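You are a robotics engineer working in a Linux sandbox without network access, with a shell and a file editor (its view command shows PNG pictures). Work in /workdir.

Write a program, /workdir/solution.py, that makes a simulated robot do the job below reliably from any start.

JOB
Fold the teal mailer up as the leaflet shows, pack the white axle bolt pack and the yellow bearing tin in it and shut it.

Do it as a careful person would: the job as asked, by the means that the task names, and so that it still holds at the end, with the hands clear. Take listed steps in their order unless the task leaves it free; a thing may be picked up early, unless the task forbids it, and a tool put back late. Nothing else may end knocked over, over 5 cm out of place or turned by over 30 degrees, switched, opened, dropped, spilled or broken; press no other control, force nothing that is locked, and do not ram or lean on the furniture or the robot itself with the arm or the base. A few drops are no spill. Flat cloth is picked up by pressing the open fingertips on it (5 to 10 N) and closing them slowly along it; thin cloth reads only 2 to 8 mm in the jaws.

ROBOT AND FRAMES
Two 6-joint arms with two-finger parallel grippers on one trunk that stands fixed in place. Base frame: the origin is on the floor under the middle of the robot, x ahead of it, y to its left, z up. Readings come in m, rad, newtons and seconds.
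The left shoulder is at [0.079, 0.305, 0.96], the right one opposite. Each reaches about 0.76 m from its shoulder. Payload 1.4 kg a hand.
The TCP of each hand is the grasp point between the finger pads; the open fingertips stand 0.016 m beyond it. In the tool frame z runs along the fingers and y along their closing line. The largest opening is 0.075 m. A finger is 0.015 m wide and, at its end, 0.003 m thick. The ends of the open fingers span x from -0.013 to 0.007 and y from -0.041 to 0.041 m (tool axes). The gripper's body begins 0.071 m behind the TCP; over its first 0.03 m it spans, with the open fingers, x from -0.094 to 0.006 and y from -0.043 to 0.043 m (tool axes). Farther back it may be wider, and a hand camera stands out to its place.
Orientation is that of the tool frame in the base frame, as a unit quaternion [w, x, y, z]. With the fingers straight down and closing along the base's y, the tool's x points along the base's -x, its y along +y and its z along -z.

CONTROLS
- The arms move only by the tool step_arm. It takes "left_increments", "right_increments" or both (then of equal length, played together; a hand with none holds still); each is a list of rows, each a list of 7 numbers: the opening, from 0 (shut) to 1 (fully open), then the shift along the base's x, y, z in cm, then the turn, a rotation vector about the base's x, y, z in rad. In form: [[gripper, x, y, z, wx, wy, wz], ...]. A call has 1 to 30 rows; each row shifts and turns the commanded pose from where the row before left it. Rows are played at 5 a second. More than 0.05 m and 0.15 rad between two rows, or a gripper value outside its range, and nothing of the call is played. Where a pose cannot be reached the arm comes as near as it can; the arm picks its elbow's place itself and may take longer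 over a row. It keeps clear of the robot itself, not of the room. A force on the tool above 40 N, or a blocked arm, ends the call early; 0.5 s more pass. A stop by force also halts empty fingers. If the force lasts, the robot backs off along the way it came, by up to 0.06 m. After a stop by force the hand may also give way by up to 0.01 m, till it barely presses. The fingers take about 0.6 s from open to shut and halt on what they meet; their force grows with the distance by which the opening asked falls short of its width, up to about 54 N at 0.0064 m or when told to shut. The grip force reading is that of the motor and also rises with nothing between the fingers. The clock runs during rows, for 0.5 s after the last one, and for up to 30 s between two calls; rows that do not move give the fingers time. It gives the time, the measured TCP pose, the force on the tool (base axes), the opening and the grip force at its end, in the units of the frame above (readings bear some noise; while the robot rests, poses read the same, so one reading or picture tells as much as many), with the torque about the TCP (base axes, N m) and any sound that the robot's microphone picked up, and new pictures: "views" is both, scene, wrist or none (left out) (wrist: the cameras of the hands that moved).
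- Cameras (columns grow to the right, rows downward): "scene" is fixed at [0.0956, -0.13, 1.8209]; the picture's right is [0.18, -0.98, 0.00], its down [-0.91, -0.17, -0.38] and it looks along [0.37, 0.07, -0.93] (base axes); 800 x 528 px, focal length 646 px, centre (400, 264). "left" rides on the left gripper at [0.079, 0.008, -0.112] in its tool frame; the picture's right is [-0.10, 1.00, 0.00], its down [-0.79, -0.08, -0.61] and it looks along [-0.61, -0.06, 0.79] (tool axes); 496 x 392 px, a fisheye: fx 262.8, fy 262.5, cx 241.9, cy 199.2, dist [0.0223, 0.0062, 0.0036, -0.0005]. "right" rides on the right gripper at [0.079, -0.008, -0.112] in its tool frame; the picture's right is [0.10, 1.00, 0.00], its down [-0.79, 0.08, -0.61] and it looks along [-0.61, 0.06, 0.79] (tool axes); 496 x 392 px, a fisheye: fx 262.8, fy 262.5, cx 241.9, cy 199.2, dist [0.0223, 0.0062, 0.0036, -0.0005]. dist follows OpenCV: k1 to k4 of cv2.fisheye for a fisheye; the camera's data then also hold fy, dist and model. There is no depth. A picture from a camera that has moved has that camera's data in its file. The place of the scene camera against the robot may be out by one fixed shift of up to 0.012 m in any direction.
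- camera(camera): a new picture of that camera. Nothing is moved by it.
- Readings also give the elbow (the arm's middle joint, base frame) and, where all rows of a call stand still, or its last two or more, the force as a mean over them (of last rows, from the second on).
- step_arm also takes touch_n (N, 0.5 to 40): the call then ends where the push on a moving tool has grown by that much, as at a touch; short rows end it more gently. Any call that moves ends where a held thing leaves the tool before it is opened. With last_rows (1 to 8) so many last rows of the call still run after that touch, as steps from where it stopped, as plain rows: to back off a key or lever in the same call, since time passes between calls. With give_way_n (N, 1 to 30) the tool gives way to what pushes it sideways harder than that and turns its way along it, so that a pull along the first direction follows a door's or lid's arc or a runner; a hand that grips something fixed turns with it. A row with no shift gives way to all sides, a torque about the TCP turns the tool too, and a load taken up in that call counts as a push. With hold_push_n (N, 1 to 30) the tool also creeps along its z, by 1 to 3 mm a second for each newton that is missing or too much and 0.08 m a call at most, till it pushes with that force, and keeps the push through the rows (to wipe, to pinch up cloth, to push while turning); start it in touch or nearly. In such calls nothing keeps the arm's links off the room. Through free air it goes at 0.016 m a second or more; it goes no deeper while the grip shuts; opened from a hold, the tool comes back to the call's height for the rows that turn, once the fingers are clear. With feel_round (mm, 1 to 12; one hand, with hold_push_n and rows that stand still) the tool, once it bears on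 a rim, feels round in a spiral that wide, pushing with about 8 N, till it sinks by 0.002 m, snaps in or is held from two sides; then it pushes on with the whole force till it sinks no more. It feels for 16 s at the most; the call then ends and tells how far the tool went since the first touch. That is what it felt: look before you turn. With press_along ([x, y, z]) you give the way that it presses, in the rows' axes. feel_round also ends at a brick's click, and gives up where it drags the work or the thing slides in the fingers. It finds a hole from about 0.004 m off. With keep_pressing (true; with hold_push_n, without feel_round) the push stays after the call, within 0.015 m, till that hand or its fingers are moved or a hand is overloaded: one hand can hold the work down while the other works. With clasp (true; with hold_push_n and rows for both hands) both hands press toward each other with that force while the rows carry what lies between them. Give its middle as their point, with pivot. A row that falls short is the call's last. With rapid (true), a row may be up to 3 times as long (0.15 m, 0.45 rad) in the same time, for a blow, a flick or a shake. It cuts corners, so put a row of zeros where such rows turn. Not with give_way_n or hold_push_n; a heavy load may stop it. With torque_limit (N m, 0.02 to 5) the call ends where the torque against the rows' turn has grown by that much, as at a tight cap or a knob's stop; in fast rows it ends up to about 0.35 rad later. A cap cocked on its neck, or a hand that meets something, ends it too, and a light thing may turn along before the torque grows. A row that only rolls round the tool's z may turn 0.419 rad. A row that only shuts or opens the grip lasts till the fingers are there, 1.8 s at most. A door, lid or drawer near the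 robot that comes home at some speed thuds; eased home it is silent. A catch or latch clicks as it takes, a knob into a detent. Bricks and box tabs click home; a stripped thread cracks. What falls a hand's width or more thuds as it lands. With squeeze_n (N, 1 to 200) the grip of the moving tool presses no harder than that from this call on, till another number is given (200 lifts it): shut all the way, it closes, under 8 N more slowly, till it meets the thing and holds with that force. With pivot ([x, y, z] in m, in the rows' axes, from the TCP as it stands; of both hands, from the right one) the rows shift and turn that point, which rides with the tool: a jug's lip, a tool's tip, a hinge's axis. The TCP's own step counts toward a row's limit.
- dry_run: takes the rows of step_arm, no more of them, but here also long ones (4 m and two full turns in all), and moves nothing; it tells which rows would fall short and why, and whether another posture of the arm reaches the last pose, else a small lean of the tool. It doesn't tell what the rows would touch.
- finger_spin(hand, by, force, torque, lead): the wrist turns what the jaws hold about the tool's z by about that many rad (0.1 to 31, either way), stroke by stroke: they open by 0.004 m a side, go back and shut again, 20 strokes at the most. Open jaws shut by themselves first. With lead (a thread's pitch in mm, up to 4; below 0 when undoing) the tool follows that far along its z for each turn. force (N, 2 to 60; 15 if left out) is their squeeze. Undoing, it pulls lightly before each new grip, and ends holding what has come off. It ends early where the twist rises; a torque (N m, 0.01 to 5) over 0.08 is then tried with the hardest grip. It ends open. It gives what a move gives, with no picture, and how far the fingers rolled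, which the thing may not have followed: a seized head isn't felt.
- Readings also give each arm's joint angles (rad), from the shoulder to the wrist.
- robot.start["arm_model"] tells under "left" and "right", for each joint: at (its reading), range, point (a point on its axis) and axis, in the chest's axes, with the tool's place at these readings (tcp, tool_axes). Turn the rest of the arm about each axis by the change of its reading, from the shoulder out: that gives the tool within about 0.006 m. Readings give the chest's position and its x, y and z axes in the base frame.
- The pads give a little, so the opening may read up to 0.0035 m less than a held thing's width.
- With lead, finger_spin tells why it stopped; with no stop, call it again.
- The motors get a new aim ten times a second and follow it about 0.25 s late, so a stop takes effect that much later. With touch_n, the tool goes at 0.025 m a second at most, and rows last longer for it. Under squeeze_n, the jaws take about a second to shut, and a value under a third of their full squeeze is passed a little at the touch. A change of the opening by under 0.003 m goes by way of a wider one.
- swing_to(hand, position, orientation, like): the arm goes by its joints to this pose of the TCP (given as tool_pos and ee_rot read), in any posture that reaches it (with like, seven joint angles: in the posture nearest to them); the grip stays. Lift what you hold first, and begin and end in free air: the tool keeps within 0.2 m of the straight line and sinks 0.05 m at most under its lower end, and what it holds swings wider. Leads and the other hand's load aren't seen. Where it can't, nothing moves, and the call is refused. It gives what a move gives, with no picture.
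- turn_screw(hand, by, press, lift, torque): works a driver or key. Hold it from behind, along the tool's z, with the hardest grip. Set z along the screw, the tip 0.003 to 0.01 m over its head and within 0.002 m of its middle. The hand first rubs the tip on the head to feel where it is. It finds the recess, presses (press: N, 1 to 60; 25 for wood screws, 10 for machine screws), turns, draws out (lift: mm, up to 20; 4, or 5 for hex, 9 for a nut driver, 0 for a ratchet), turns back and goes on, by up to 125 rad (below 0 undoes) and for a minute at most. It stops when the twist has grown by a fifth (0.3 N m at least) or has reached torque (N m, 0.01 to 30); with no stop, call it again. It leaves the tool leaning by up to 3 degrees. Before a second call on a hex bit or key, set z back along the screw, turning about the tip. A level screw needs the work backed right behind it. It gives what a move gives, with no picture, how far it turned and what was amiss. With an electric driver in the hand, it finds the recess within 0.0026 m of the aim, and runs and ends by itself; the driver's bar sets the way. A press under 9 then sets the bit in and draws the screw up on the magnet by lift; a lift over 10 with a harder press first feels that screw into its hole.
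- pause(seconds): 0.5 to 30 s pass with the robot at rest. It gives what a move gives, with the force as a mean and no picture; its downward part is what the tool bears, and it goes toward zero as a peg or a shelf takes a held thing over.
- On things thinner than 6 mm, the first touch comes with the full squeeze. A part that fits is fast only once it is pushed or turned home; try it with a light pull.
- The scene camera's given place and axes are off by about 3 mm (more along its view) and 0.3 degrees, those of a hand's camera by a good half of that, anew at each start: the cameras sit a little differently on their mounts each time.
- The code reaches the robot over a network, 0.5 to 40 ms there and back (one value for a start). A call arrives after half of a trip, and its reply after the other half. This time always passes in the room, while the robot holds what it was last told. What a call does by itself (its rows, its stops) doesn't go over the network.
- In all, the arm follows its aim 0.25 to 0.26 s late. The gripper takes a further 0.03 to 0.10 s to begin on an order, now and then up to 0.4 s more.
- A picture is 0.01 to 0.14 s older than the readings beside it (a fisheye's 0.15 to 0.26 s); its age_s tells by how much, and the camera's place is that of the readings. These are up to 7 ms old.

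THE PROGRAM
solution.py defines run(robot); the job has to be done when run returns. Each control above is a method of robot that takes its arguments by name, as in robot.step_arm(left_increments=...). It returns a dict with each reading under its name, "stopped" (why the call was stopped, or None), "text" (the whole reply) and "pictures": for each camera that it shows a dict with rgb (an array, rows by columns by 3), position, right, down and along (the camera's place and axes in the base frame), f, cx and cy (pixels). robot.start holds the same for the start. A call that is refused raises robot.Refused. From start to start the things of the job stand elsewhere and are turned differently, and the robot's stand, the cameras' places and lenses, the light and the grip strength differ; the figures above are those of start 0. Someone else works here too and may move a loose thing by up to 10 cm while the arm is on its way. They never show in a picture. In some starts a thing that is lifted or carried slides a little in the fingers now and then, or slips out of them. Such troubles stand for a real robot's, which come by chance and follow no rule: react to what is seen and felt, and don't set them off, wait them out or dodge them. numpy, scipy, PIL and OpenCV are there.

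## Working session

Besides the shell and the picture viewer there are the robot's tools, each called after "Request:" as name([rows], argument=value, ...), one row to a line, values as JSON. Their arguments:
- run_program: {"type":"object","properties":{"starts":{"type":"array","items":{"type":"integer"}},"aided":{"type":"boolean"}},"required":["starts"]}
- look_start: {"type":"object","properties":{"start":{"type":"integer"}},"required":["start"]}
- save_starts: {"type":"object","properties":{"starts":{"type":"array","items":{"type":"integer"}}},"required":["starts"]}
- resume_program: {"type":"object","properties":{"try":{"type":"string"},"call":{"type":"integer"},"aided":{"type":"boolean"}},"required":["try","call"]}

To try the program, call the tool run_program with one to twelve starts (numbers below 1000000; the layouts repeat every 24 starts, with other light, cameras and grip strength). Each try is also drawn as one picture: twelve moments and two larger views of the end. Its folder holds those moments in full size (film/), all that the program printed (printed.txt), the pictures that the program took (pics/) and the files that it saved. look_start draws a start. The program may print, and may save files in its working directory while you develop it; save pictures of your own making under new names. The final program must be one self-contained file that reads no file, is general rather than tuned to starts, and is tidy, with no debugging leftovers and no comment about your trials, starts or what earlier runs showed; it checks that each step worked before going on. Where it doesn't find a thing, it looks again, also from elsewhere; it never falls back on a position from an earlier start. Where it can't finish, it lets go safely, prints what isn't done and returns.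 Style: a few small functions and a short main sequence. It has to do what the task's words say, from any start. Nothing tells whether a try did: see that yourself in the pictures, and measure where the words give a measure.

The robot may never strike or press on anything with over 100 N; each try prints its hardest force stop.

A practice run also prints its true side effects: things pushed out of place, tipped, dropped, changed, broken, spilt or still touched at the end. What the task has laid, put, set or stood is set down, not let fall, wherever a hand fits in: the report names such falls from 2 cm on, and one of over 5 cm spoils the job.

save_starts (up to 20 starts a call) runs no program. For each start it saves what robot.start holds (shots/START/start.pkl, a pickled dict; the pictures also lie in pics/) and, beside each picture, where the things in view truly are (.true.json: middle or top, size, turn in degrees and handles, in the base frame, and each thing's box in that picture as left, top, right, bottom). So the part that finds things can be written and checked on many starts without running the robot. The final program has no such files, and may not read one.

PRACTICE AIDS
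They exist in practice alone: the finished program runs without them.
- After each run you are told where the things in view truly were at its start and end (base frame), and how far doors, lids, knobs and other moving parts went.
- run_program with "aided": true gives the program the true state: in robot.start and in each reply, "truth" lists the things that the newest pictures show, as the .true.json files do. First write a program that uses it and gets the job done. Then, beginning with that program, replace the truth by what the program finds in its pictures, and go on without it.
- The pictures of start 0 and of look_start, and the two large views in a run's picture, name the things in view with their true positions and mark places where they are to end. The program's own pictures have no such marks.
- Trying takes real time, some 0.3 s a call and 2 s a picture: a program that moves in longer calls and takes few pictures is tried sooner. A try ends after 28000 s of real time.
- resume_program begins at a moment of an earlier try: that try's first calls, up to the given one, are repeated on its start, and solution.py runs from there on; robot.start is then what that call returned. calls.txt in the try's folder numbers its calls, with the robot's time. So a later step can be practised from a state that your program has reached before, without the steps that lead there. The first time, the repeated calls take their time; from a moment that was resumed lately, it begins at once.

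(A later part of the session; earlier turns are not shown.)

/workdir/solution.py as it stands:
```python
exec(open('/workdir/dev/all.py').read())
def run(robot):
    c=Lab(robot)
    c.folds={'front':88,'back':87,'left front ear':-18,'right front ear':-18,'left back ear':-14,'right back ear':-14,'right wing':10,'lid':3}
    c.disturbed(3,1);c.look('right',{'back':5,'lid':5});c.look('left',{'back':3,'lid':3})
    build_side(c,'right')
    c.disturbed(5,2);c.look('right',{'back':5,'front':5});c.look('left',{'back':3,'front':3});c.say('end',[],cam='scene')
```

```bash
cd /workdir; cat src/60_fold.py; cat dev/lab.py dev/e15.py dev/x.sh dev/all.py
```

```text
# ---------------------------------------------------------------- folding

def pry_front(cell):
    """Pinches the front wall between its edge and the floor and rocks it up, which leaves a gap under it."""
    upright, toe = attitude(-90, 2.3, 0), np.array([40, -52, CARD])

    def rocked(angle, width, opening, newtons, lever):
        T = turn(U, -angle, toe) @ tip_at(toe, upright, -width / 2)
        return Stop(T, opening, (0, 0, -newtons), (0, lever, TIP))

    cell.go({"right": [rocked(0, 73, 73, 0, 0).raised(h) for h in (50, 10)]})
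    cell.look("right")
    cell.go({"right": [rocked(0, 73, 73, 0, 0), rocked(0, 73, 73, 22, -8)]}, step=8)
    cell.say("pressed", ["right"], ["front"], -1, "right")  # dev
    cell.go({"right": [rocked(0, 71, 0, 22, -8)] * 7}, squeeze_n=14)
    cell.say("shut", ["right"], ["front"], -1, "right")  # dev
    cell.go({"right": [rocked(26, 69, 0, 22, -36)] * 6}, step=5)
    cell.say("rocked", ["right"], ["front"], -1, "right")  # dev
    cell.go({"right": [rocked(26, 75, 75, 22, -36)] * 2 + [rocked(26, 75, 75, 0, 0), rocked(5, 75, 75, 0, 0).raised(30)]},
            squeeze_n=200)
    cell.say("free", ["right"], ["front"], -1, "right")  # dev


def front_ways():
    hold = holding((-52, 5), attitude(180, 35, -110), 0, 16)
    scoop = attitude(-80, 38, 0)
    entry = [at((22, -132, w), scoop, 40, 1) for w in (40, 9)] + [at((22, -111, 8), scoop, 40, 1)]
    arc = [scooping("front", {"front": a}, (22, -120.5), scoop, 40, 1, 11, 5) for a in (22, 36, 50)]
    arc += [pushing("front", {"front": a}, (22, -108), attitude(toward, lean, 0), 40, 1, newtons)
            for a, toward, lean, newtons in ((65, -80, 38, 6), (82, -65, 36, 6), (100, -50, 32, 6), (120, -35, 29, 6),
                                             (136, -25, 28, 7), (146, -25, 28, 12))]
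    return hold, entry, arc


def fold_front(cell):
    hold, entry, arc = front_ways()
    cell.go({"left": [hold.raised(70)], "right": entry[:1]})
    press_down(cell, "left", hold)
    cell.go({"right": entry[1:] + arc}, step=8)
    cell.arms.wait(15)
    cell.say("held", HANDS, ["front"], 1, "right")  # dev
    cell.go({"right": [stop.eased() for stop in arc[-2:2:-1]] + [arc[3].raised(70)]}, step=10)
    cell.folds["front"] = 88
    lift_off(cell, "left", hold)


def sided(hand, *stops):
    """Waypoints laid out for the right hand on the right side, for this hand on its own side."""
    return [stop if hand == "right" else stop.mirrored() for stop in stops]


def gripping_front(hand, angle):
    """The waypoint at which the fingers hold the front wall beside the notch."""
    T = turn(U, 90 - angle, np.array([0, -61.5, CARD / 2]))
    return sided(hand, at((45, -61.5, 30), attitude(0, 30, 0)).moved(T))[0]


def take_front(cell, hand):
    grip = gripping_front(hand, cell.folds["front"])
    cell.go({hand: [grip._replace(opening=36).raised(h) for h in (75, 0)]})
    cell.grip(hand, 0)
    return grip


def stand_by(cell):
    cell.go({hand: sided(hand, at((170, -40, 120), attitude(-10, 25, -45), 36)) for hand in HANDS})


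def let_go(cell, hand, grip, height=70):
    grasp = grip._replace(opening=36)
    cell.go({hand: [grip, grasp, grasp, grasp.raised(height)]})


def slide_to(cell, hand, grip, *place):
    """Slides the gripped mailer over the table to x, y and yaw."""
    cell.go({hand: [grip.raised(2)]}, step=20, frame=on_table(*place))
    cell.state[24:] = place
    cell.disturbed(4, 2)
    cell.look(hand, {"front": 4})


ROD = attitude(0, 70, -90)


def behind_lid(angle, newtons, radius=130, A=ROD, u=82):
    """The waypoint at which the right hand's shut fingers, coming from the side, bear on the back of the lid."""
    stop = at((u, 61.5 + radius * cos(angle), radius * sin(angle)), A)
    return stop.plus(0, -newtons * sin(angle), newtons * cos(angle))


def raise_back(cell):
    """Tilts the blank by its front wall to get a finger under the lid, then lifts the back wall by it."""
    hold = holding((-20, 22), attitude(228, 28, 180), 0, 13)
    grip = take_front(cell, "left")
    slide_to(cell, "left", grip, 400, 20, -107)
    cell.go({"left": [grip.moved(turn(V, -12, np.array([-221.5, 0, 0])))],
             "right": [at((180, 190, w), ROD) for w in (70, 23)]}, step=15)
    cell.go({"right": [at((78, 190, 23), ROD)]}, step=15)
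    cell.say("under", HANDS, ["front", "back"], 0, "right")  # dev
    cell.go({"left": [grip.raised(4)]}, step=8)
    cell.say("down", HANDS, ["front", "back", "lid", "right wing"], 0, "right")  # dev
    let_go(cell, "left", grip.raised(4))
    cell.say("free", HANDS, ["front", "back", "lid", "right wing"], 0, "right")  # dev
    cell.go({"left": [hold.raised(80), hold.raised(25)]})
    cell.go({"left": [hold.raised(-2), hold], "right": [behind_lid(11, 1)]}, step=6)
    cell.say("hold", HANDS, ["front", "back", "lid", "right wing"], 0, "right")  # dev
    for stop in [behind_lid(a, n) for a, n in ((28, 2), (46, 2.3), (64, 2.3), (82, 2.3))]:
        cell.go({"right": [stop]}, step=10)
        cell.say(f"{apply(stop.pose, (0, 0, TIP)).round()} {stop.force.round(1)}", ["right"], ["back", "lid", "right wing"], 0, "scene")  # dev
    cell.arms.wait(3)
    cell.go({"right": [behind_lid(a, 0) for a in (60, 30)]}, step=12)
    cell.folds["back"] = 42
    lift_off(cell, "left", hold)
    cell.say("relaxed", HANDS, ["back", "lid", "right wing"], 0, "scene")  # dev


def fold_back(cell):
    hold = holding((-198, -5), attitude(190, 38, 190), 75, 16)
    cell.go({"left": [hold.raised(90)]})
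    press_down(cell, "left", hold)
    arc = [behind_lid(a, n, r, attitude(0, lean, -90), 76).plus(0, 0, -1.5 * (80 < a < 130)) for a, n, r, lean in (
        (30, 0, 110, 70), (50, .5, 100, 70), (72, 2, 95, 68), (92, 3, 90, 65), (112, 3.4, 85, 60), (130, 4, 80, 55), (146, 8, 76, 52))]
    cell.go({"right": arc[:-2]}, step=10)
    for stop in arc[-2:]:
        cell.go({"right": [stop]}, step=10)
        cell.say(f"{apply(stop.pose, (0, 0, TIP)).round()} {stop.force.round(1)}", ["right"], ["back", "lid", "right wing", "right back ear", "front"], 0, "right")  # dev
    cell.arms.wait(15)
    cell.say("held", HANDS, ["back", "lid", "right wing", "left wing", "right back ear", "front"], 0, "scene")  # dev
    away = behind_lid(72, 0, 95)
    cell.go({"right": [stop.eased() for stop in arc[:2:-1]] + [away, away.moved(shift(110, 0, 20))]}, step=15)
    cell.folds["back"] = 88
    lift_off(cell, "left", hold)


def nudge_back(cell, hand):
    """Pushes the back wall upright again; the crease's friction keeps it there."""
    A = attitude(-15, 60, -105)
    path = [behind_lid(a, n, 115, A, u) for a, n, u in ((85, 0, 185), (58, 0, 185), (58, 0, 82), (88, .8, 82),
                                                        (66, 0, 82), (66, 0, 185), (95, 0, 190))]
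    cell.go({hand: sided(hand, *path)}, step=25)


def ear_push(ear, wall, wall_angle, angle, newtons):
    if wall == "front":
        place, A = (137, -84), attitude(5, 45, 5)
    else:
        place, A = (139, 84), attitude(*(np.interp(angle, (10, 80, 140), t) for t in ((0, -18, -32), (57, 52, 45), (-50, -35, -20))))
    return pushing(ear, {wall: wall_angle, ear: angle}, place, A, 0, 0, newtons)


def fold_ear(cell, hand, wall, wall_angle):
    """Sweeps an ear round till it nearly lies against its wall, from where it springs back to square."""
    ear = f"right {wall} ear"
    start = cell.folds.get(f"{hand} {wall} ear", 0) - 22
    entry = ear_push(ear, wall, wall_angle, start, 0)
    sweep = [ear_push(ear, wall, wall_angle - (wall == 'back') * max(0, a - 100) / 4, a, min(2, (a - start) / 30))
             for a in np.arange(152, start, -20)[::-1]]
    cell.go({hand: sided(hand, entry.moved(shift(45, 0, 40)), entry.moved(shift(35, 0, 0)), entry)})
    cell.go({hand: sided(hand, *sweep)}, step=10)
    cell.arms.wait(10)
    cell.say("held", [hand], [wall, f"{hand} {wall} ear"], 0, hand)  # dev
    back = [ear_push(ear, wall, wall_angle, a, 0) for a in (140, 110, 75)]
    cell.go({hand: sided(hand, *back, back[-1].moved(shift(70, 0, 50)))}, step=20)
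    cell.folds[f"{hand} {wall} ear"] = 90
    cell.say("free", [hand], [wall, f"{hand} {wall} ear"], 0, hand)  # dev


def side_folds(outer, over):
    return {"right outer": outer, "right top": over / 2, "right inner": over / 2}


def side_attitude(lean):
    return turn(U, 24) @ attitude(0, lean, -90)


def side_push(outer, over, lean, opening, newtons, reach=203):
    """The waypoint at which the inner finger pushes on the inner wall."""
    return pushing("right inner", side_folds(outer, over), (reach, -22), side_attitude(lean), opening, 1, newtons)


def rolling(over):
    """The waypoint at which the inner finger has turned the inner wall by over, the other one backing the outer wall."""
    top = min(60, .5 * over)
    T = panel_poses({"right outer": 90, "right top": top, "right inner": over - top})["right inner"]
    inner, outer = apply(T, (204, -22, -CARD / 2)), np.array([100.5, -22, 22])
    gap = inner - outer
    A = side_attitude(np.degrees(np.arctan2(gap[2], -gap[0])) * np.clip((185 - over) / 40, 0, 1))
    return at(inner, A, np.linalg.norm(gap), 1, (1 * T[:3, 0] + 4.5 * T[:3, 2]) * np.clip((175 - over) / 80, 0, 1))


def fold_side(cell, hand):
    other = HANDS[hand == "left"]
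    grip = gripping_front(other, 88)
    pivot = -SIDE[hand] * (98 if cell.folds.get(other + " outer") else 221.5)
    tilt = np.degrees(42 / (221.5 + abs(pivot)))
    cell.go({other: [grip.moved(turn(V, -SIDE[hand] * tilt, np.array([pivot, 0, 0])))],
             hand: sided(hand, at((255, -22, 60), side_attitude(52)), at((255, -22, 15), side_attitude(52)))}, step=20)
    cell.go({hand: sided(hand, at((198, -22, 15), side_attitude(52)))}, step=15)
    cell.say("under", HANDS, None, 0, hand)  # dev
    cell.go({other: [grip, grip.plus(0, 0, -12)]}, step=8)
    names = [hand + n for n in (" outer", " top", " inner", " front ear", " back ear")] + ["back", "front"]  # dev
    cell.say("down", HANDS, names, 0, hand)  # dev
    cell.go({hand: sided(hand, *[side_push(*stage) for stage in (
        (22, 15, 52, 0, 1), (48, 18, 52, 0, 1.5), (72, 18, 52, 0, 1.8), (90, 25, 52, 30, 2.5), (91, 58, 48, 62, 3.5))])}, step=10)
    cell.say("up", [hand], names, SIDE[hand], hand)  # dev
    for over in (85, 105, 125, 145, 160, 172):
        stop = rolling(over)
        cell.go({hand: sided(hand, stop, stop)}, step=6)
        cell.say(f"{over} {apply(stop.pose, stop.point).round()} {stop.opening:.0f}", [hand], names, SIDE[hand], hand)  # dev
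    for n in (15, 200):
        cell.go({hand: sided(hand, *[stop._replace(opening=0)] * 6)}, squeeze_n=n)
        cell.say(f"pinch {n}", [hand], names, SIDE[hand], hand)  # dev
    for lean in (-8, -16):
        cell.go({hand: sided(hand, *[at((95, -22, 22), side_attitude(lean), 0, 0, (0, 0, -5))] * 2)}, step=8)
        cell.say(f"tilt {lean}", [hand], names, SIDE[hand], hand)  # dev
    stop = at((95, -22, 22), side_attitude(0))
    cell.go({hand: sided(hand, *[stop._replace(opening=34).raised(h) for h in (0, 0, 90)])})
    cell.folds.update({hand + " outer": 90, hand + " top": 90, hand + " inner": 90})
    cell.say("free", [hand], names, SIDE[hand], hand)  # dev


def build_side(cell, hand):
    other = HANDS[hand == "left"]
    grip = take_front(cell, other)
    slide_to(cell, other, grip, 400, 0, -90)
    grip = gripping_front(other, 88)
    cell.go({other: [grip, grip.plus(0, 0, -12)]}, step=8)
    cell.disturbed(3, 1)
    cell.folds["front"] = 88
    cell.look(hand, {"front": 2, "back": 4, hand + " front ear": 6, hand + " back ear": 6})
    fold_ear(cell, hand, "front", 88)
    fold_ear(cell, hand, "back", cell.folds["back"])
    nudge_back(cell, hand)
    cell.say("ears", HANDS, None, 0, "scene")  # dev
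    fold_side(cell, hand)
    let_go(cell, other, grip)
    stand_by(cell)
# practice helpers (dev only)
import pickle,os,glob,time as _time
TRUE_NAMES={'front wall':'front','back wall':'back','lid':'lid','tuck flap':'tuck'}
for _s in SIDE:
    TRUE_NAMES.update({f'{_s} front ear':f'{_s} front ear',f'{_s} back ear':f'{_s} back ear',f'{_s} lid wing':f'{_s} wing',f'{_s} outer wall':f'{_s} outer',f'{_s} wall top':f'{_s} top',f'{_s} inner wall':f'{_s} inner'})
class Spy:
    """wraps the robot: logs replies and truth, keeps state for resuming"""
    def __init__(s,r): s.r=r;s.start=r.start;s.Refused=r.Refused;s.log=[];s.folds={};s.B=None;s.tilt=0;s.things={};s.states={};s.fresh=set();s.eat(r.start)
    def eat(s,r):
        t=r.get('truth') or []
        if isinstance(t,dict): t=t['things']
        if t: s.fresh=set()
        for q in t:
            s.things[q['name']]=q;n=TRUE_NAMES.get(q['name'][12:])
            if n and 'now' in q: s.folds[n]=q['now'];s.fresh.add(n)
            if q['name']=='teal mailer': s.B=on_table(1000*q['centre'][0],1000*q['centre'][1],q['yaw']);s.tilt=q['tilt'];s.z=q['centre'][2];s.fresh.add('floor')
    def __getattr__(s,n):
        f=getattr(s.r,n)
        def g(**k):
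            r=f(**k);s.eat(r);s.log.append((n,k,r))
            if n!='dry_run':
                x=[l for l in r['text'].split('\n') if l and not l.startswith(('left_','right_','chest','time','Pictures','picture','stops so far')) and 'joints allow' not in l]
                if (x and n!='camera') or r['stopped']: print('  |',(r['stopped'] or ' | '.join(x))[:150])
            return r
        return g
import copy
class LabArms(Arms):
    def move(s,ways,step=35,**o):
        for h,w in ways.items():
            for T,_ in w:
                if T is not None and joint_room(h,T)<0: print('LIMIT',h,T[:3,3].round(),round(joint_room(h,T),2))
        ok=super().move(ways,step,**o);s.lab.snap();return ok
    def wait(s,t): super().wait(t);s.lab.snap()
class Lab(Cell):
    def __init__(s,robot):
        s.spy=Spy(robot);a=LabArms(s.spy);a.lab=s;super().__init__(a);s.keep={};s.n=0;s.base=0;s.looks=[]
        if robot.start['time']>0:
            k=s.key();best=None
            for f in sorted(glob.glob('/workdir/runs/*/states.pkl'))[::-1][:60]:
                try: S=pickle.load(open(f,'rb'))
                except Exception: continue
                for q,st in S.items():
                    d=abs(q[0]-k[0])+500*(abs(np.subtract(q[1],k[1])).max()+abs(np.subtract(q[2],k[2])).max())
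                    if best is None or d<best[0]: best=(d,f,st)
                if best and best[0]<.15: break
            if best[0]>1.2: raise SystemError(f'NO STATE {k} {best[:2]}')
            a.aim,a.opening,s.keep,s.spy.folds,s.spy.B,s.state,s.spread,s.folds=best[2];s.base=s.keep.get('calls',32);print('resumed',s.base)
    def key(s): r=s.arms.reply;return (round(r['time'],1),tuple(np.round(r['right_tool_pos'],3)),tuple(np.round(r['left_tool_pos'],3)))
    def snap(s):
        s.keep['calls']=s.base+len(s.spy.log)
        s.spy.states[s.key()]=copy.deepcopy((s.arms.aim,s.arms.opening,s.keep,s.spy.folds,s.spy.B,s.state,s.spread,s.folds));pickle.dump(s.spy.states,open('states.pkl','wb'))
    def cheat(s):
        s.spy.camera(camera='scene');B=s.spy.B;s.state[24:]=B[0,3],B[1,3],yaw_of(B)
    def note(s,view,seen,folds,share):
        s.n+=1;cv2.imwrite(f'fit{s.n:03d}.jpg',overlay(view,seen,folds,f'{s.n} {share:.2f}'));s._last=(seen,folds)
    def look(s,hand,loose={},**k):
        b0=s.box;pre=copy.deepcopy((s.state,s.spread,s.folds,{q:v for q,v in s.arms.reply.items() if q!='pictures'}))
        q=super().look(hand,loose,**k);D=inverse(b0)@s.box;sp=s.spy
        s.looks.append((hand,loose,pre,sp.log[-1][2],dict(sp.folds),sp.B));pickle.dump(s.looks[-1],open(f'look{s.n:03d}.pkl','wb'))
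        print(f'  look{s.n} {hand[0]} {q:.2f} moved({D[0,3]:.0f},{D[1,3]:.0f},{yaw_of(D):.1f})',' '.join(f"{n}:{s._last[1].get(n,0):.0f}({sp.folds.get(n,0):.0f}{'' if n in sp.fresh else '?'})" for n in loose));s.snap();return q
    def say(s,tag='',hands=HANDS,names=None,finger=0,cam=None):
        if cam: s.spy.camera(camera=cam)
        sp=s.spy;Bi=inverse(s.box);r=s.arms.reply;s.snap();t=f"#{s.base+len(sp.log)} t{r['time']:.0f} {tag}:"
        for h in hands: t+=f" {h[0]}{apply(Bi@s.tool(h),[0,finger*s.arms.width(h)/2,TIP]).round().astype(int).tolist()} w{s.arms.width(h):.1f}g{r[h+'_gripper_force']:.0f} F{(-Bi[:3,:3]@r[h+'_force']).round().astype(int).tolist()} D{(Bi[:3,:3]@s.arms.push(h)).round(1).tolist()}"
        if sp.B is not None: D=Bi@sp.B;t+=f" box({D[0,3]:.0f},{D[1,3]:.0f},{yaw_of(D):.0f}"+(f",t{sp.tilt},z{sp.z*1000-741:.0f})" if sp.tilt else ')')
        print(t.replace(', ',','),' '.join(f"{''.join(w[0] for w in n.split()) if ' ' in n else n}{'=' if n in sp.fresh else '~'}{sp.folds[n]:.0f}" for n in names or sp.folds if n in sp.folds and(names or abs(sp.folds[n])>1.5)))
def run(robot):
    c=Lab(robot)
    c.folds={'front':88,'back':87,'left front ear':-18,'right front ear':-18,'left back ear':-14,'right back ear':-14,'right wing':10,'lid':3}
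    c.disturbed(3,1);c.look('right',{'back':5,'lid':5});c.look('left',{'back':3,'lid':3})
    build_side(c,'right')
    c.disturbed(5,2);c.look('right',{'back':5,'front':5});c.look('left',{'back':3,'front':3});c.say('end',[],cam='scene')
#!/bin/bash
# build an experiment: solution.py = all + given file
cd /workdir; (echo "exec(open('/workdir/dev/all.py').read())"; cat "$@") > solution.py; python3 -c "compile(open('solution.py').read(),'s','exec')"
import glob as _g
for _f in sorted(_g.glob('/workdir/src/*.py'))+['/workdir/dev/check.py','/workdir/dev/lab.py']: exec(compile(open(_f).read(),_f,'exec'))
```

```bash
cd /workdir; sed -i 's/d=abs(q\[0\]-k\[0\])+500/d=.1*abs(q[0]-k[0])+500/; s/best\[0\]>1.2/best[0]>2.5/' dev/lab.py; dev/x.sh dev/e15.py; cat dev/check.py dev/fake.py dev/t.py
```

```text
# offline clearance + viewer (dev only)
def _box(x0,x1,y0,y1,z0,z1): return np.array([(x,y,z) for x in(x0,x1) for y in(y0,y1) for z in(z0,z1)],float)
def _fill(V,n=4):
    g=np.linspace(0,1,n);a,b,c=[m.ravel()[:,None] for m in np.meshgrid(g,g,g,indexing='ij')]
    return sum(V[4*i+2*j+k]*(a if i else 1-a)*(b if j else 1-b)*(c if k else 1-c) for i in(0,1) for j in(0,1) for k in(0,1))
def hand_parts(op):
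    P={}
    S=[(0,-5,3),(10,-13,5),(20,-22,7),(40,-38,11),(60,-58,17),(80,-97,22)]
    for sg in(-1,1):
        for i in range(len(S)-1):
            (s0,x0,t0),(s1,x1,t1)=S[i],S[i+1];h=op/2
            o=lambda t:min(h+t,max(46,h+3))
            P[f'f{"+" if sg>0 else "-"}{i}']=np.array([(x,sg*y,16-s) for s,xm,t in((s0,x0,t0),(s1,x1,t1)) for x in(xm,6) for y in(h,o(t))],float)
    P['body']=_box(-98,8,-48,48,-100,-68); P['motor']=_box(-74,-15,-29,29,-166,-100)
    P['bar']=_box(-15,79,-10,10,-133,-118); P['cam']=_box(66,97,-20,20,-133,-103)
    return P
_HP={}
def hand_points(op):
    k=round(op)
    if k not in _HP:
        P=hand_parts(k);pts=[_fill(v,4 if n[0]=='f' else 6) for n,v in P.items()]
        _HP[k]=(np.vstack(pts),np.concatenate([[n]*len(p) for n,p in zip(P,pts)]))
    return _HP[k]
def arm_spheres(h,T):
    r=joints(h,T)
    if r is None: return np.zeros((0,3))
    E,J,Wr=r[1]; return np.vstack([np.linspace(E,J,10),np.linspace(J,Wr,4)])
def poly_dist(q,O):
    O=np.array(O,float);A=O;D=np.roll(O,-1,0)-O;rel=q[:,None,:2]-A
    t=np.clip((rel*D).sum(2)/(D*D).sum(1),0,1);d=np.linalg.norm(rel-t[...,None]*D,axis=2).min(1)
    y0,y1=A[:,1],A[:,1]+D[:,1];cr=((y0>q[:,1:2])!=(y1>q[:,1:2]))&(q[:,:1]<A[:,0]+(q[:,1:2]-y0)*D[:,0]/np.where(D[:,1]==0,1e-9,D[:,1]))
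    return np.hypot(np.where(cr.sum(1)%2,0,d),q[:,2])-1.5
def clear(B,folds,hands,lim=12,skip=()):
    """hands: {h:(T_world,op)} -> text of near things"""
    PP=panel_poses(folds);out=[];W_={}
    for h,(T,op) in hands.items():
        pts,names=hand_points(op);w=apply(T,pts);sp=arm_spheres(h,T);W_[h]=(w,sp)
        r=joints(h,T);m=joint_room(h,T)
        s=f'{h[0]} room {m:.2f}'+('' if r is None or m>.25 else f' q{np.argmin(np.minimum(r[0]-JOINT_LOW,JOINT_HIGH-r[0]))+1}')
        far=np.array([n[0]!='f' or n[2] not in'01' for n in names])
        i=np.argmin(np.where(far,w[:,2],9e9))
        if w[i,2]-TABLE<lim: s+=f' table:{names[i]}={w[i,2]-TABLE:.0f}'
        if len(sp) and sp[:,2].min()-38-TABLE<lim: s+=f' table:arm={sp[:,2].min()-38-TABLE:.0f}'
        for n,(_,_,_,O) in PANELS.items():
            if n in skip: continue
            Ti=inverse(B@PP[n]);d=poly_dist(apply(Ti,w),O);i=np.argmin(d);j=np.argmin(np.where(far,d,9e9))
            if d[j]<lim: s+=f' [{n}:{names[j]}={d[j]:.0f}]'
            elif d[i]<lim/2: s+=f' ({n}:{d[i]:.0f})'
            if len(sp):
                d=poly_dist(apply(Ti,sp),O).min()-38
                if d<lim: s+=f' [{n}:arm={d:.0f}]'
        out.append(s)
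    if len(W_)==2:
        from scipy.spatial import cKDTree as K
        (a,sa),(b,sb)=W_.values();d=K(a).query(b)[0].min()
        if len(sa) and len(sb): d=min(d,K(sa).query(b)[0].min()-38,K(sb).query(a)[0].min()-38,K(sa).query(sb)[0].min()-76)
        out.append(f'hands {d:.0f}')
    return ' | '.join(out)
def draw(B,folds,hands,size=330,k=.55,views=((-90,90),(-90,0),(0,0))):
    from scipy.spatial import ConvexHull
    PP=panel_poses(folds);Bi=inverse(B);polys=[]
    for n,(_,_,_,O) in PANELS.items(): polys.append((apply(PP[n],np.c_[np.array(O,float),np.zeros(len(O))]),(150,160,60),0))
    for h,(T,op) in hands.items():
        col=(90,90,200) if h=='right' else (200,120,90)
        for n,v in hand_parts(op).items(): polys.append((apply(Bi@T,v),col,1))
        for c in arm_spheres(h,T)[5:]: polys.append((apply(Bi,c[None]),col,2))
    ims=[]
    for az,el in views:
        e=np.array([cos(az)*cos(el),sin(az)*cos(el),sin(el)]);r=np.array([-sin(az),cos(az),0]);u=np.cross(e,r)
        im=np.full((size,size,3),255,np.uint8);c0=np.array([0,0,110])
        pr=lambda P:np.int32(np.c_[size/2+k*(P-c0)@r,size/2-k*(P-c0)@u]*8)
        if el<10: y=int(size/2+k*110);cv2.line(im,(0,y),(size,y),(0,0,0),1)
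        for P,col,kind in sorted(polys,key=lambda p:(p[0]@e).mean()):
            q=pr(P);o=im.copy()
            if kind==2: cv2.circle(o,tuple(map(int,q[0])),int(38*k*8),col,-1,cv2.LINE_AA,3);im=cv2.addWeighted(o,.2,im,.8,0);continue
            if kind: q=cv2.convexHull(q)
            cv2.fillPoly(o,[q],col,cv2.LINE_AA,3);im=cv2.addWeighted(o,.5,im,.5,0);cv2.polylines(im,[q],True,(40,40,40),1,cv2.LINE_AA,3)
        ims.append(im)
    return np.vstack(ims)
def overlay(view,box,folds,text=''):
    im=(255*(view.rgb[...,::-1]/255)**.7).clip(0,255).astype(np.uint8).copy()
    im[view.hidden>0]=im[view.hidden>0]*.7+np.array([60,0,60])
    _,px,_,_,bey=visible_edges(view,box,folds)
    for p,b in zip(px,bey): cv2.circle(im,tuple(int(v) for v in np.rint(p)),1 if b<0 else 0,(0,0,255) if b<0 else (0,255,255),-1)
    cv2.putText(im,text,(4,14),0,.5,(255,255,255),1);return im
def read_tool(r,h):
    w,x,y,z=r[h+'_ee_rot'];return pose(Rotation.from_quat([x,y,z,w]).as_matrix(),1000*np.array(r[h+'_tool_pos']))
def grid(ims,cols,out='/tmp/m.png',sc=1):
    h=max(i.shape[0] for i in ims);w=max(i.shape[1] for i in ims)
    G=np.zeros((h*((len(ims)+cols-1)//cols),w*cols,3),np.uint8)
    for k,i in enumerate(ims): G[k//cols*h:k//cols*h+i.shape[0],k%cols*w:k%cols*w+i.shape[1]]=i
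    cv2.imwrite(out,cv2.resize(G,None,fx=sc,fy=sc,interpolation=cv2.INTER_AREA) if sc!=1 else G)
def mingap(B,folds,h,T,op,skip=('floor',),tips=False):
    PP=panel_poses(folds);pts,names=hand_points(op);far=np.array([n[0]!='f' or n[2] not in'01' for n in names])
    w=apply(T,pts);sp=arm_spheres(h,T);best=(w[far,2].min()-TABLE,'table')
    if len(sp): best=min(best,(sp[:,2].min()-38-TABLE,'table arm'))
    for n,(_,_,_,O) in PANELS.items():
        if n in skip: continue
        Ti=inverse(B@PP[n]);best=min(best,(poly_dist(apply(Ti,w if tips else w[far]),O).min(),n))
        if len(sp): best=min(best,(poly_dist(apply(Ti,sp),O).min()-38,n+' arm'))
    return best
# offline run of the job's motions: joint room and clearances (dev only)
import sys
_REC={}
def _wrap(f):
    def g(panel,folds,*a,**k):
        st=f(panel,folds,*a,**k);_REC[st.pose.round(3).tobytes()]=dict(folds);_REC[st.mirrored().pose.round(3).tobytes()]={n.replace('right','left'):v for n,v in folds.items()};return st
    return g
pushing=_wrap(pushing);scooping=_wrap(scooping)
class FakeArms:
    def __init__(s): s.opening={h:75 for h in HANDS}
    def wait(s,t): pass
    def width(s,h): return s.opening[h]
class Fake:
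    def __init__(s,x=430,y=0,yaw=-90,folds={},lim=8,quiet=False):
        s.state=np.r_[np.zeros(24),x,y,yaw];s.folds=dict(folds);s.now=dict(folds);s.arms=FakeArms();s.lim=lim;s.quiet=quiet;s.frames=[];s._f=dict(folds)
        s.T={h:s.box@at((SIDE[h]*200,-30,150),attitude(90-90*SIDE[h],20,-90)).pose for h in HANDS}
    @property
    def box(s): return on_table(*s.state[24:])
    def tool(s,h): return s.T[h]
    def look(s,*a,**k): return 1
    def check(s,*a,**k): return True
    def disturbed(s,*a): pass
    def say(s,*a,**k): pass
    def grip(s,h,o,**k): s.arms.opening[h]=o
    def go(s,ways,step=35,frame=None,**o):
        F=s.box if frame is None else frame;worst={}
        for n,v in s.folds.items():
            if s._f.get(n)!=v: s.now[n]=v
        s._f=dict(s.folds)
        def note(k,d,i):
            if k not in worst or d<worst[k][0]: worst[k]=(d,i)
        for i in range(max(map(len,ways.values()))):
            st={h:w[i].moved(F) for h,w in ways.items() if i<len(w)};rec=[_REC.get(w[i].pose.round(3).tobytes()) for h,w in ways.items() if i<len(w)]
            f0=dict(s.now)
            for r in rec:
                if r: s.now.update(r)
            n=max(1,min(8,int(max(max(np.linalg.norm(d[:3])/15,np.linalg.norm(d[3:])/10) for d in [difference(q.pose,s.T[h]) for h,q in st.items()]))))
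            for h,q in st.items():
                s.arms.opening[h]=q.opening if q.opening is not None else s.arms.opening[h]
                note(h[0]+' room',100*joint_room(h,straining(h,q.pose,q.force,apply(q.pose,q.point))),i)
            for t in np.arange(1,n+1)/n:
                T={h:between(s.T[h],st[h].pose,t) if h in st else s.T[h] for h in HANDS};f={k:f0.get(k,0)+t*(v-f0.get(k,0)) for k,v in s.now.items()};PP=panel_poses(f);Wd={}
                for h in HANDS:
                    pts,names=hand_points(s.arms.opening[h]);w=apply(T[h],pts);sp=arm_spheres(h,T[h]);Wd[h]=(w,sp)
                    if h not in st and not any(rec): continue
                    note(h[0]+' room',100*joint_room(h,T[h]),i)
                    far=np.array([m[0]!='f' or m[2] not in'01' for m in names]);j=np.argmin(np.where(far,w[:,2],9e9));note(f'{h[0]} table',w[j,2]-TABLE,f'{i}{names[j]}')
                    for m,(_,_,_,O) in PANELS.items():
                        Ti=inverse(F@PP[m]);q=apply(Ti,w);near=abs(q[:,2])<s.lim+2
                        if near.any():
                            d=poly_dist(q[near],O);j=np.argmin(d)
                            if m!='floor' or far[near][j]: note(f'{h[0]} {m}',d[j],f'{i}{names[near][j]}')
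                        if len(sp): note(f'{h[0]} {m}',poly_dist(apply(Ti,sp),O).min()-38,f'{i}arm')
                from scipy.spatial import cKDTree as K
                (a,sa),(b,sb)=Wd.values();d=K(a).query(b)[0].min()
                if len(sa) and len(sb): d=min(d,K(sa).query(b)[0].min()-38,K(sb).query(a)[0].min()-38,K(sa).query(sb)[0].min()-76)
                note('hands',d,i)
            for h,q in st.items(): s.T[h]=q.pose
            s.frames.append((F,dict(s.now),{h:(s.T[h],s.arms.opening[h]) for h in HANDS}))
        fr=sys._getframe(1);fr=fr.f_back if fr.f_code.co_name in('press_down','lift_off','both') else fr
        t=' '.join(f'[{k} {d:.0f} @{i}]' for k,(d,i) in worst.items() if d<(30 if k=='hands' else 15 if 'room' in k else s.lim))
        t=' '.join(f'[{k} {d:.0f} @{i}]' for k,(d,i) in worst.items() if d<(30 if k=='hands' else 15 if 'room' in k else s.lim) and not(s.quiet and str(i)[-3:] in("f-0","f+0")and d>-1.9))
        if t or not s.quiet: print(f'{fr.f_code.co_name}:{fr.f_lineno} ({len(s.frames)-1})',t)
        return True
    def show(s,idx,**k): cv2.imwrite('/tmp/v.png',np.hstack([draw(*s.frames[i],**k) for i in idx]))
exec(open('/workdir/dev/all.py').read());exec(open('/workdir/dev/fake.py').read())
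c=Fake(410,0,-87,quiet=True,folds={'front':88,'left front ear':-18,'right front ear':-18})
stand_by(c);raise_back(c);fold_back(c);c.folds.update({'left back ear':-18,'right back ear':-18});stand_by(c)
build_side(c,'right')
```

Request:
resume_program(try="038_start4", call=129, aided=true)

```text
start 4: the program ran to its end; ended at 290 s after 59 calls; force stops 0; side effects: none; picture: runs/040_start4/film.png
truly, at the start (base frame, m): teal mailer middle [0.408, -0.007, 0.741], turned -87.0 degrees; white axle bolt pack middle [0.44, -0.298, 0.751], turned -17.0 degrees; teal mailer inside top [0.412, -0.006, 0.743], turned -87.0 degrees; yellow bearing tin middle [0.468, 0.393, 0.75], turned 156.0 degrees; teal mailer right front ear middle [0.325, -0.133, 0.741], turned to -0.0 degrees (shut 90.0, open 0.0); teal mailer left inner wall middle [0.398, 0.186, 0.741], turned to 0.0 degrees (shut 90.0, open 0.0); teal mailer front wall middle [0.318, -0.011, 0.741], turned to 0.0 degrees (shut 90.0, open 0.0); teal mailer left wall top middle [0.4, 0.154, 0.741], turned to 0.0 degrees (shut 90.0, open 0.0); teal mailer left front ear middle [0.313, 0.111, 0.741], turned to -0.0 degrees (shut 90.0, open 0.0); teal mailer left outer wall middle [0.402, 0.121, 0.741], turned to 0.0 degrees (shut 90.0, open 0.0); teal mailer right outer wall middle [0.415, -0.134, 0.741], turned to 0.0 degrees (shut 90.0, open 0.0); teal mailer right wall top middle [0.417, -0.167, 0.741], turned to 0.0 degrees (shut 90.0, open 0.0); teal mailer right inner wall middle [0.418, -0.199, 0.741], turned to 0.0 degrees (shut 90.0, open 0.0); teal mailer left back ear middle [0.492, 0.12, 0.741], turned to 0.0 degrees (shut 90.0, open 0.0); teal mailer right back ear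 middle [0.504, -0.124, 0.741], turned to 0.0 degrees (shut 90.0, open 0.0); teal mailer back wall middle [0.499, -0.002, 0.741], turned to -0.0 degrees (shut 90.0, open 0.0)
truly, at the end (base frame, m): teal mailer middle [0.399, 0.009, 0.741], turned -89.0 degrees; white axle bolt pack middle [0.44, -0.298, 0.751], turned -17.0 degrees; teal mailer inside top [0.403, 0.009, 0.743], turned -89.0 degrees; yellow bearing tin middle [0.468, 0.393, 0.75], turned 156.0 degrees; teal mailer right wall top middle [0.4, -0.123, 0.794], turned to 27.7 degrees (shut 90.0, open 0.0); teal mailer right inner wall middle [0.4, -0.097, 0.808], turned to 74.6 degrees (shut 90.0, open 0.0); teal mailer left front ear middle [0.327, 0.129, 0.77], turned to -17.6 degrees (shut 90.0, open 0.0); teal mailer right outer wall middle [0.4, -0.106, 0.766], turned to 55.9 degrees (shut 90.0, open 0.0); teal mailer right front ear middle [0.365, -0.087, 0.77], turned to 90.0 degrees (shut 90.0, open 0.0); teal mailer right lid wing middle [0.464, -0.089, 0.863], turned to 59.8 degrees (shut 90.0, open 0.0); teal mailer left lid wing middle [0.48, 0.118, 0.86], turned to 0.9 degrees (shut 90.0, open 0.0); teal mailer left wall top middle [0.397, 0.169, 0.742], turned to 0.6 degrees (shut 90.0, open 0.0); teal mailer left inner wall middle [0.397, 0.202, 0.743], turned to 0.5 degrees (shut 90.0, open 0.0); teal mailer left outer wall middle [0.398, 0.137, 0.742], turned to 0.7 degrees (shut 90.0, open 0.0); teal mailer right back ear middle [0.439, -0.087, 0.774], turned to 86.9 degrees (shut 90.0, open 0.0); teal mailer left back ear middle [0.471, 0.131, 0.768], turned to -14.2 degrees (shut 90.0, open 0.0)
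truly, parts that move: teal mailer right front ear turns from 90 (shut) to 0 (open) degrees: -0 at the start, -17.7 to 161.7 on the way, 90 at the end; teal mailer left inner wall turns from 90 (shut) to 0 (open) degrees: 0 at the start, 0 to 0.5 on the way, 0.5 at the end; teal mailer front wall turns from 90 (shut) to 0 (open) degrees: 0 at the start, 0 to 89.2 on the way, 88.8 at the end; teal mailer left wall top turns from 90 (shut) to 0 (open) degrees: 0 at the start, -0.3 to 0.6 on the way, 0.6 at the end; teal mailer left front ear turns from 90 (shut) to 0 (open) degrees: -0 at the start, -17.7 to -0 on the way, -17.6 at the end; teal mailer left outer wall turns from 90 (shut) to 0 (open) degrees: 0 at the start, 0 to 2.7 on the way, 0.7 at the end; teal mailer right outer wall turns from 90 (shut) to 0 (open) degrees: 0 at the start, 0 to 90.7 on the way, 55.9 at the end; teal mailer right wall top turns from 90 (shut) to 0 (open) degrees: 0 at the start, 0 to 54.8 on the way, 27.7 at the end
#153 t253 ears: l[-46,-61,30] w2.2g52 F[2,2,-18] D[4.0,1.7,-18.3] r[188,52,111] w0.0g40 F[-1,-4,0] D[1.2,0.4,1.1] box(-4,1,2) rfe=96 front=88 lfe=-18 lbe=-14 rbe=87 back=89 rw=60
#156 t256 under: l[-56,-63,43] w2.2g52 F[0,-1,0] D[0.2,-1.4,1.7] r[204,-20,9] w0.0g40 F[-4,-3,3] D[-2.3,0.0,2.8] box(-11,-4,1,t4,z9) rfe=96 front=85 lfe=-18 lo=2 ro=2 lbe=-14 rbe=87 back=87 rw~60
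#158 t259 down: l[-54,-64,30] w2.2g52 F[5,2,-18] D[6.8,1.8,-20.9] r[203,-20,9] w0.0g40 F[-2,-1,0] D[-1.4,-0.1,2.9] box(-10,-3,1) ro=8 rt=5 ri=4 rfe=96 rbe=87 back=86 front=89
#160 t264 up: r[56,-27,92] w62.3g1 F[-1,2,-5] D[-0.4,1.5,-2.7] box(-10,-3,1) ro=91 rt=38 ri=14 rfe=96 rbe=95 back=72 front=89
#162 t266 85 [ 54. -22.  71.] 68: r[48,-26,71] w67.5g1 F[0,1,-4] D[0.6,1.0,-3.2] box(-10,-3,1) ro=91 rt=52 ri=33 rfe=96 rbe=99 back=72 front=89
#164 t268 105 [ 54. -22.  56.] 58: r[52,-24,55] w57.6g1 F[-1,1,-4] D[-0.9,1.5,-4.2] box(-10,-3,1) ro=91 rt=37 ri=74 rfe=98 rbe=95 back=73 front=89
#166 t269 125 [ 59. -22.  42.] 47: r[52,-21,49] w47.0g2 F[-2,1,-6] D[-0.6,1.8,-5.2] box(-10,-3,1) ro=91 rt=31 ri=88 rfe=97 rbe=93 back=73 front=89
#168 t271 145 [ 68. -22.  32.] 34: r[58,-20,46] w36.6g22 F[-3,4,-10] D[-2.4,3.2,-8.8] box(-10,-3,1) ro=89 rt=24 ri=105 rfe=96 rbe=89 back=74 front=89
#170 t273 160 [ 77. -22.  27.] 24: r[62,-19,43] w31.2g43 F[-4,4,-11] D[-1.8,3.7,-9.7] box(-10,-3,1) ro=90 rt=24 ri=111 rfe=96 rbe=89 back=75 front=89
#172 t274 172 [ 85. -22.  25.] 16: r[64,-19,41] w28.4g42 F[-5,4,-10] D[-1.4,3.9,-9.2] box(-10,-3,1) ro=90 rt=27 ri=112 rfe=96 rbe=89 back=76 front=89
#174 t276 pinch 15: r[64,-18,42] w29.8g16 F[-3,4,-9] D[-0.9,4.2,-9.5] box(-10,-3,1) ro=89 rt=30 ri=109 rfe=96 rbe=89 back=76 front=89
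#176 t278 pinch 200: r[72,-17,41] w22.1g41 F[-4,7,-11] D[-0.6,3.3,-8.7] box(-10,-3,1) ro=90 rt=35 ri=115 rfe=94 rbe=89 back=78 front=89
#178 t280 tilt -8: r[77,-18,38] w16.3g50 F[-6,4,-18] D[-2.1,3.8,-15.9] box(-10,-3,1) ro=90 rt=45 ri=120 rfe=91 rbe=90 back=79 front=89
#180 t282 tilt -16: r[83,-18,36] w14.2g50 F[-6,2,-15] D[-0.9,1.8,-13.7] box(-10,-3,1) ro=90 rt=55 ri=124 rfe=90 rbe=90 back=81 front=89
  | the right forearm leant on something, up to 5 N
#182 t284 free: r[75,-24,106] w33.7g0 F[0,1,2] D[1.2,-0.1,3.1] box(-10,-3,1) ro=57 rt=28 ri=75 rfe=90 rbe=87 back=80 front=89
  look5 r 0.85 moved(-5,0,0.5) back:88(80?) front:89(89?)
  look6 l 0.56 moved(-0,-0,0.3) back:88(80?) front:89(89?)
#188 t289 end: box(-3,-3,-0) rfe=90 front~89 lfe=-18 ro=56 rt=28 ri=75 lbe=-14 rbe=87 back~80 rw=60
```

View /workdir/runs/040_start4/film.png

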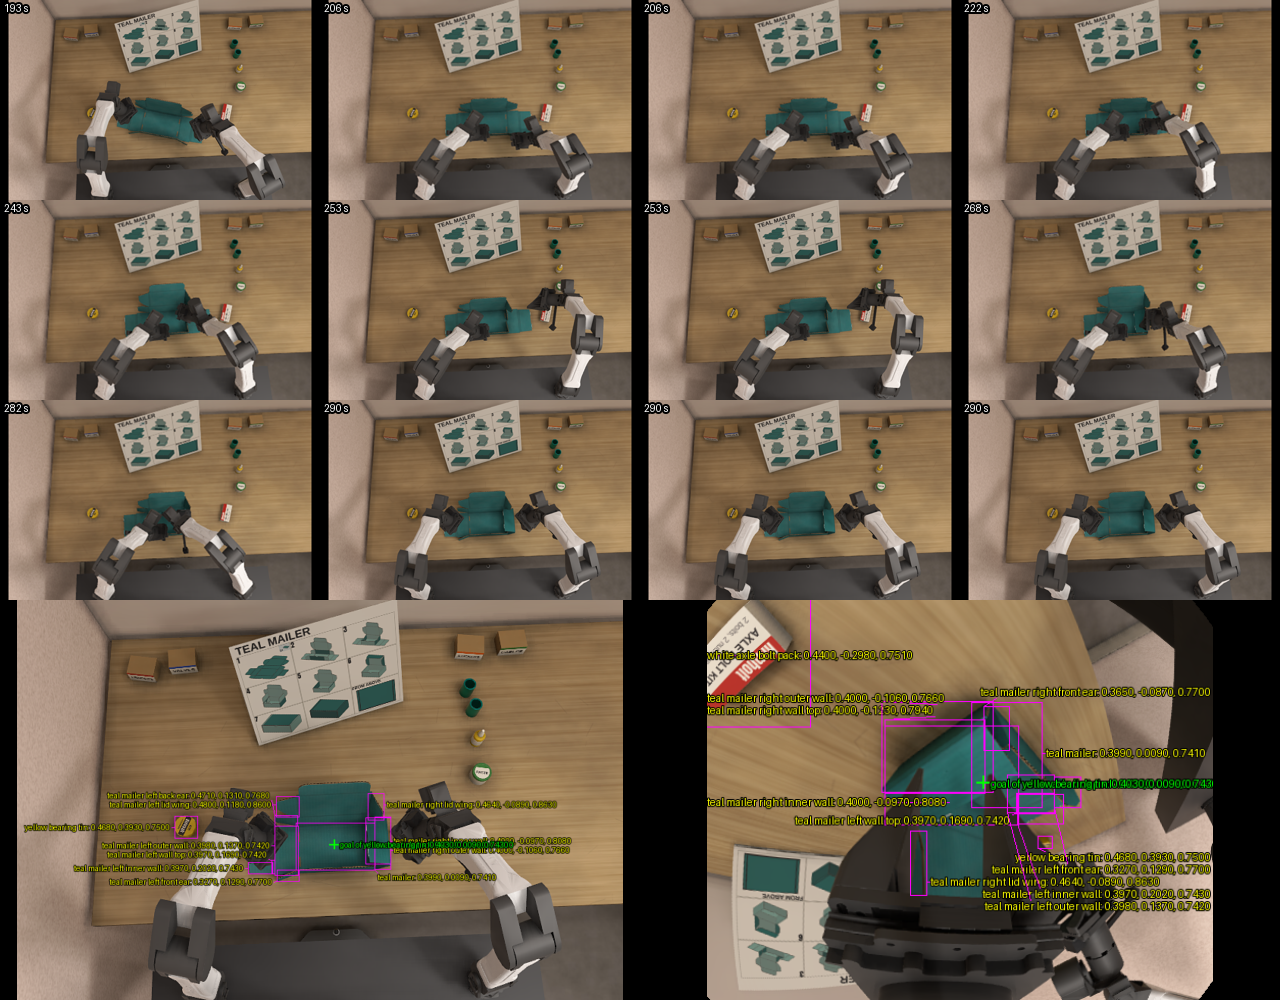

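```bash
cd /workdir; head -40 runs/040_start4/printed.txt | cut -c1-260; ls runs/040_start4/pics runs/040_start4/film
```

```text
resumed 129
  look1 r 0.87 moved(-13,-7,0.6) back:88(148?) lid:3(4?)
  look2 l 0.65 moved(-0,-0,0.1) back:88(148?) lid:3(4?)
  look3 l 0.79 moved(0,2,0.3) front:89(87)
  look4 r 0.77 moved(-2,1,-0.1) front:88(88) back:88(87) right front ear:-18(-18) right back ear:-14(-14?)
#143 t222 held: r[60,-46,21] w0.0g40 F[-1,-2,0] D[-0.6,0.1,0.7] box(-2,-2,-0) front=88 rfe=162
#145 t224 free: r[180,-29,70] w0.0g40 F[0,0,1] D[-0.0,2.6,0.4] box(-2,-2,-0) front=88 rfe=96
#149 t243 held: r[58,49,32] w0.0g40 F[-1,1,-2] D[-0.7,0.9,0.2] box(-4,1,2) back=71 rbe=146
#151 t246 free: r[179,18,69] w0.0g40 F[1,0,1] D[1.5,1.4,1.4] box(-4,1,2) back=72 rbe=87
#153 t253 ears: l[-46,-61,30] w2.2g52 F[2,2,-18] D[4.0,1.7,-18.3] r[188,52,111] w0.0g40 F[-1,-4,0] D[1.2,0.4,1.1] box(-4,1,2) rfe=96 front=88 lfe=-18 lbe=-14 rbe=87 back=89 rw=60
#156 t256 under: l[-56,-63,43] w2.2g52 F[0,-1,0] D[0.2,-1.4,1.7] r[204,-20,9] w0.0g40 F[-4,-3,3] D[-2.3,0.0,2.8] box(-11,-4,1,t4,z9) rfe=96 front=85 lfe=-18 lo=2 ro=2 lbe=-14 rbe=87 back=87 rw~60
#158 t259 down: l[-54,-64,30] w2.2g52 F[5,2,-18] D[6.8,1.8,-20.9] r[203,-20,9] w0.0g40 F[-2,-1,0] D[-1.4,-0.1,2.9] box(-10,-3,1) ro=8 rt=5 ri=4 rfe=96 rbe=87 back=86 front=89
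#160 t264 up: r[56,-27,92] w62.3g1 F[-1,2,-5] D[-0.4,1.5,-2.7] box(-10,-3,1) ro=91 rt=38 ri=14 rfe=96 rbe=95 back=72 front=89
#162 t266 85 [ 54. -22.  71.] 68: r[48,-26,71] w67.5g1 F[0,1,-4] D[0.6,1.0,-3.2] box(-10,-3,1) ro=91 rt=52 ri=33 rfe=96 rbe=99 back=72 front=89
#164 t268 105 [ 54. -22.  56.] 58: r[52,-24,55] w57.6g1 F[-1,1,-4] D[-0.9,1.5,-4.2] box(-10,-3,1) ro=91 rt=37 ri=74 rfe=98 rbe=95 back=73 front=89
#166 t269 125 [ 59. -22.  42.] 47: r[52,-21,49] w47.0g2 F[-2,1,-6] D[-0.6,1.8,-5.2] box(-10,-3,1) ro=91 rt=31 ri=88 rfe=97 rbe=93 back=73 front=89
#168 t271 145 [ 68. -22.  32.] 34: r[58,-20,46] w36.6g22 F[-3,4,-10] D[-2.4,3.2,-8.8] box(-10,-3,1) ro=89 rt=24 ri=105 rfe=96 rbe=89 back=74 front=89
#170 t273 160 [ 77. -22.  27.] 24: r[62,-19,43] w31.2g43 F[-4,4,-11] D[-1.8,3.7,-9.7] box(-10,-3,1) ro=90 rt=24 ri=111 rfe=96 rbe=89 back=75 front=89
#172 t274 172 [ 85. -22.  25.] 16: r[64,-19,41] w28.4g42 F[-5,4,-10] D[-1.4,3.9,-9.2] box(-10,-3,1) ro=90 rt=27 ri=112 rfe=96 rbe=89 back=76 front=89
#174 t276 pinch 15: r[64,-18,42] w29.8g16 F[-3,4,-9] D[-0.9,4.2,-9.5] box(-10,-3,1) ro=89 rt=30 ri=109 rfe=96 rbe=89 back=76 front=89
#176 t278 pinch 200: r[72,-17,41] w22.1g41 F[-4,7,-11] D[-0.6,3.3,-8.7] box(-10,-3,1) ro=90 rt=35 ri=115 rfe=94 rbe=89 back=78 front=89
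#178 t280 tilt -8: r[77,-18,38] w16.3g50 F[-6,4,-18] D[-2.1,3.8,-15.9] box(-10,-3,1) ro=90 rt=45 ri=120 rfe=91 rbe=90 back=79 front=89
#180 t282 tilt -16: r[83,-18,36] w14.2g50 F[-6,2,-15] D[-0.9,1.8,-13.7] box(-10,-3,1) ro=90 rt=55 ri=124 rfe=90 rbe=90 back=81 front=89
  | the right forearm leant on something, up to 5 N
#182 t284 free: r[75,-24,106] w33.7g0 F[0,1,2] D[1.2,-0.1,3.1] box(-10,-3,1) ro=57 rt=28 ri=75 rfe=90 rbe=87 back=80 front=89
  look5 r 0.85 moved(-5,0,0.5) back:88(80?) front:89(89?)
  look6 l 0.56 moved(-0,-0,0.3) back:88(80?) front:89(89?)
#188 t289 end: box(-3,-3,-0) rfe=90 front~89 lfe=-18 ro=56 rt=28 ri=75 lbe=-14 rbe=87 back~80 rw=60
runs/040_start4/film:
00_193s.png
01_206s.png
02_206s.png
03_222s.png
04_243s.png
05_253s.png
06_253s.png
07_268s.png
08_282s.png
09_290s.png
10_290s.png
11_290s.png

runs/040_start4/pics:
157_left.json
157_left.png
158_right.json
158_right.png
159_left.json
159_left.png
164_left.json
164_left.png
167_right.json
167_right.png
173_right.json
173_right.png
175_right.json
175_right.png
180_right.json
180_right.png
182_right.json
182_right.png
184_scene.json
184_scene.png
187_right.json
187_right.png
189_right.json
189_right.png
191_right.json
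191_right.png
193_right.json
193_right.png
196_right.json
196_right.png
198_right.json
198_right.png
200_right.json
200_right.png
202_right.json
202_right.png
204_right.json
204_right.png
206_right.json
206_right.png
208_right.json
208_right.png
210_right.json
210_right.png
213_right.json
213_right.png
215_right.json
215_right.png
219_right.json
219_right.png
220_left.json
220_left.png
221_scene.json
221_scene.png
```

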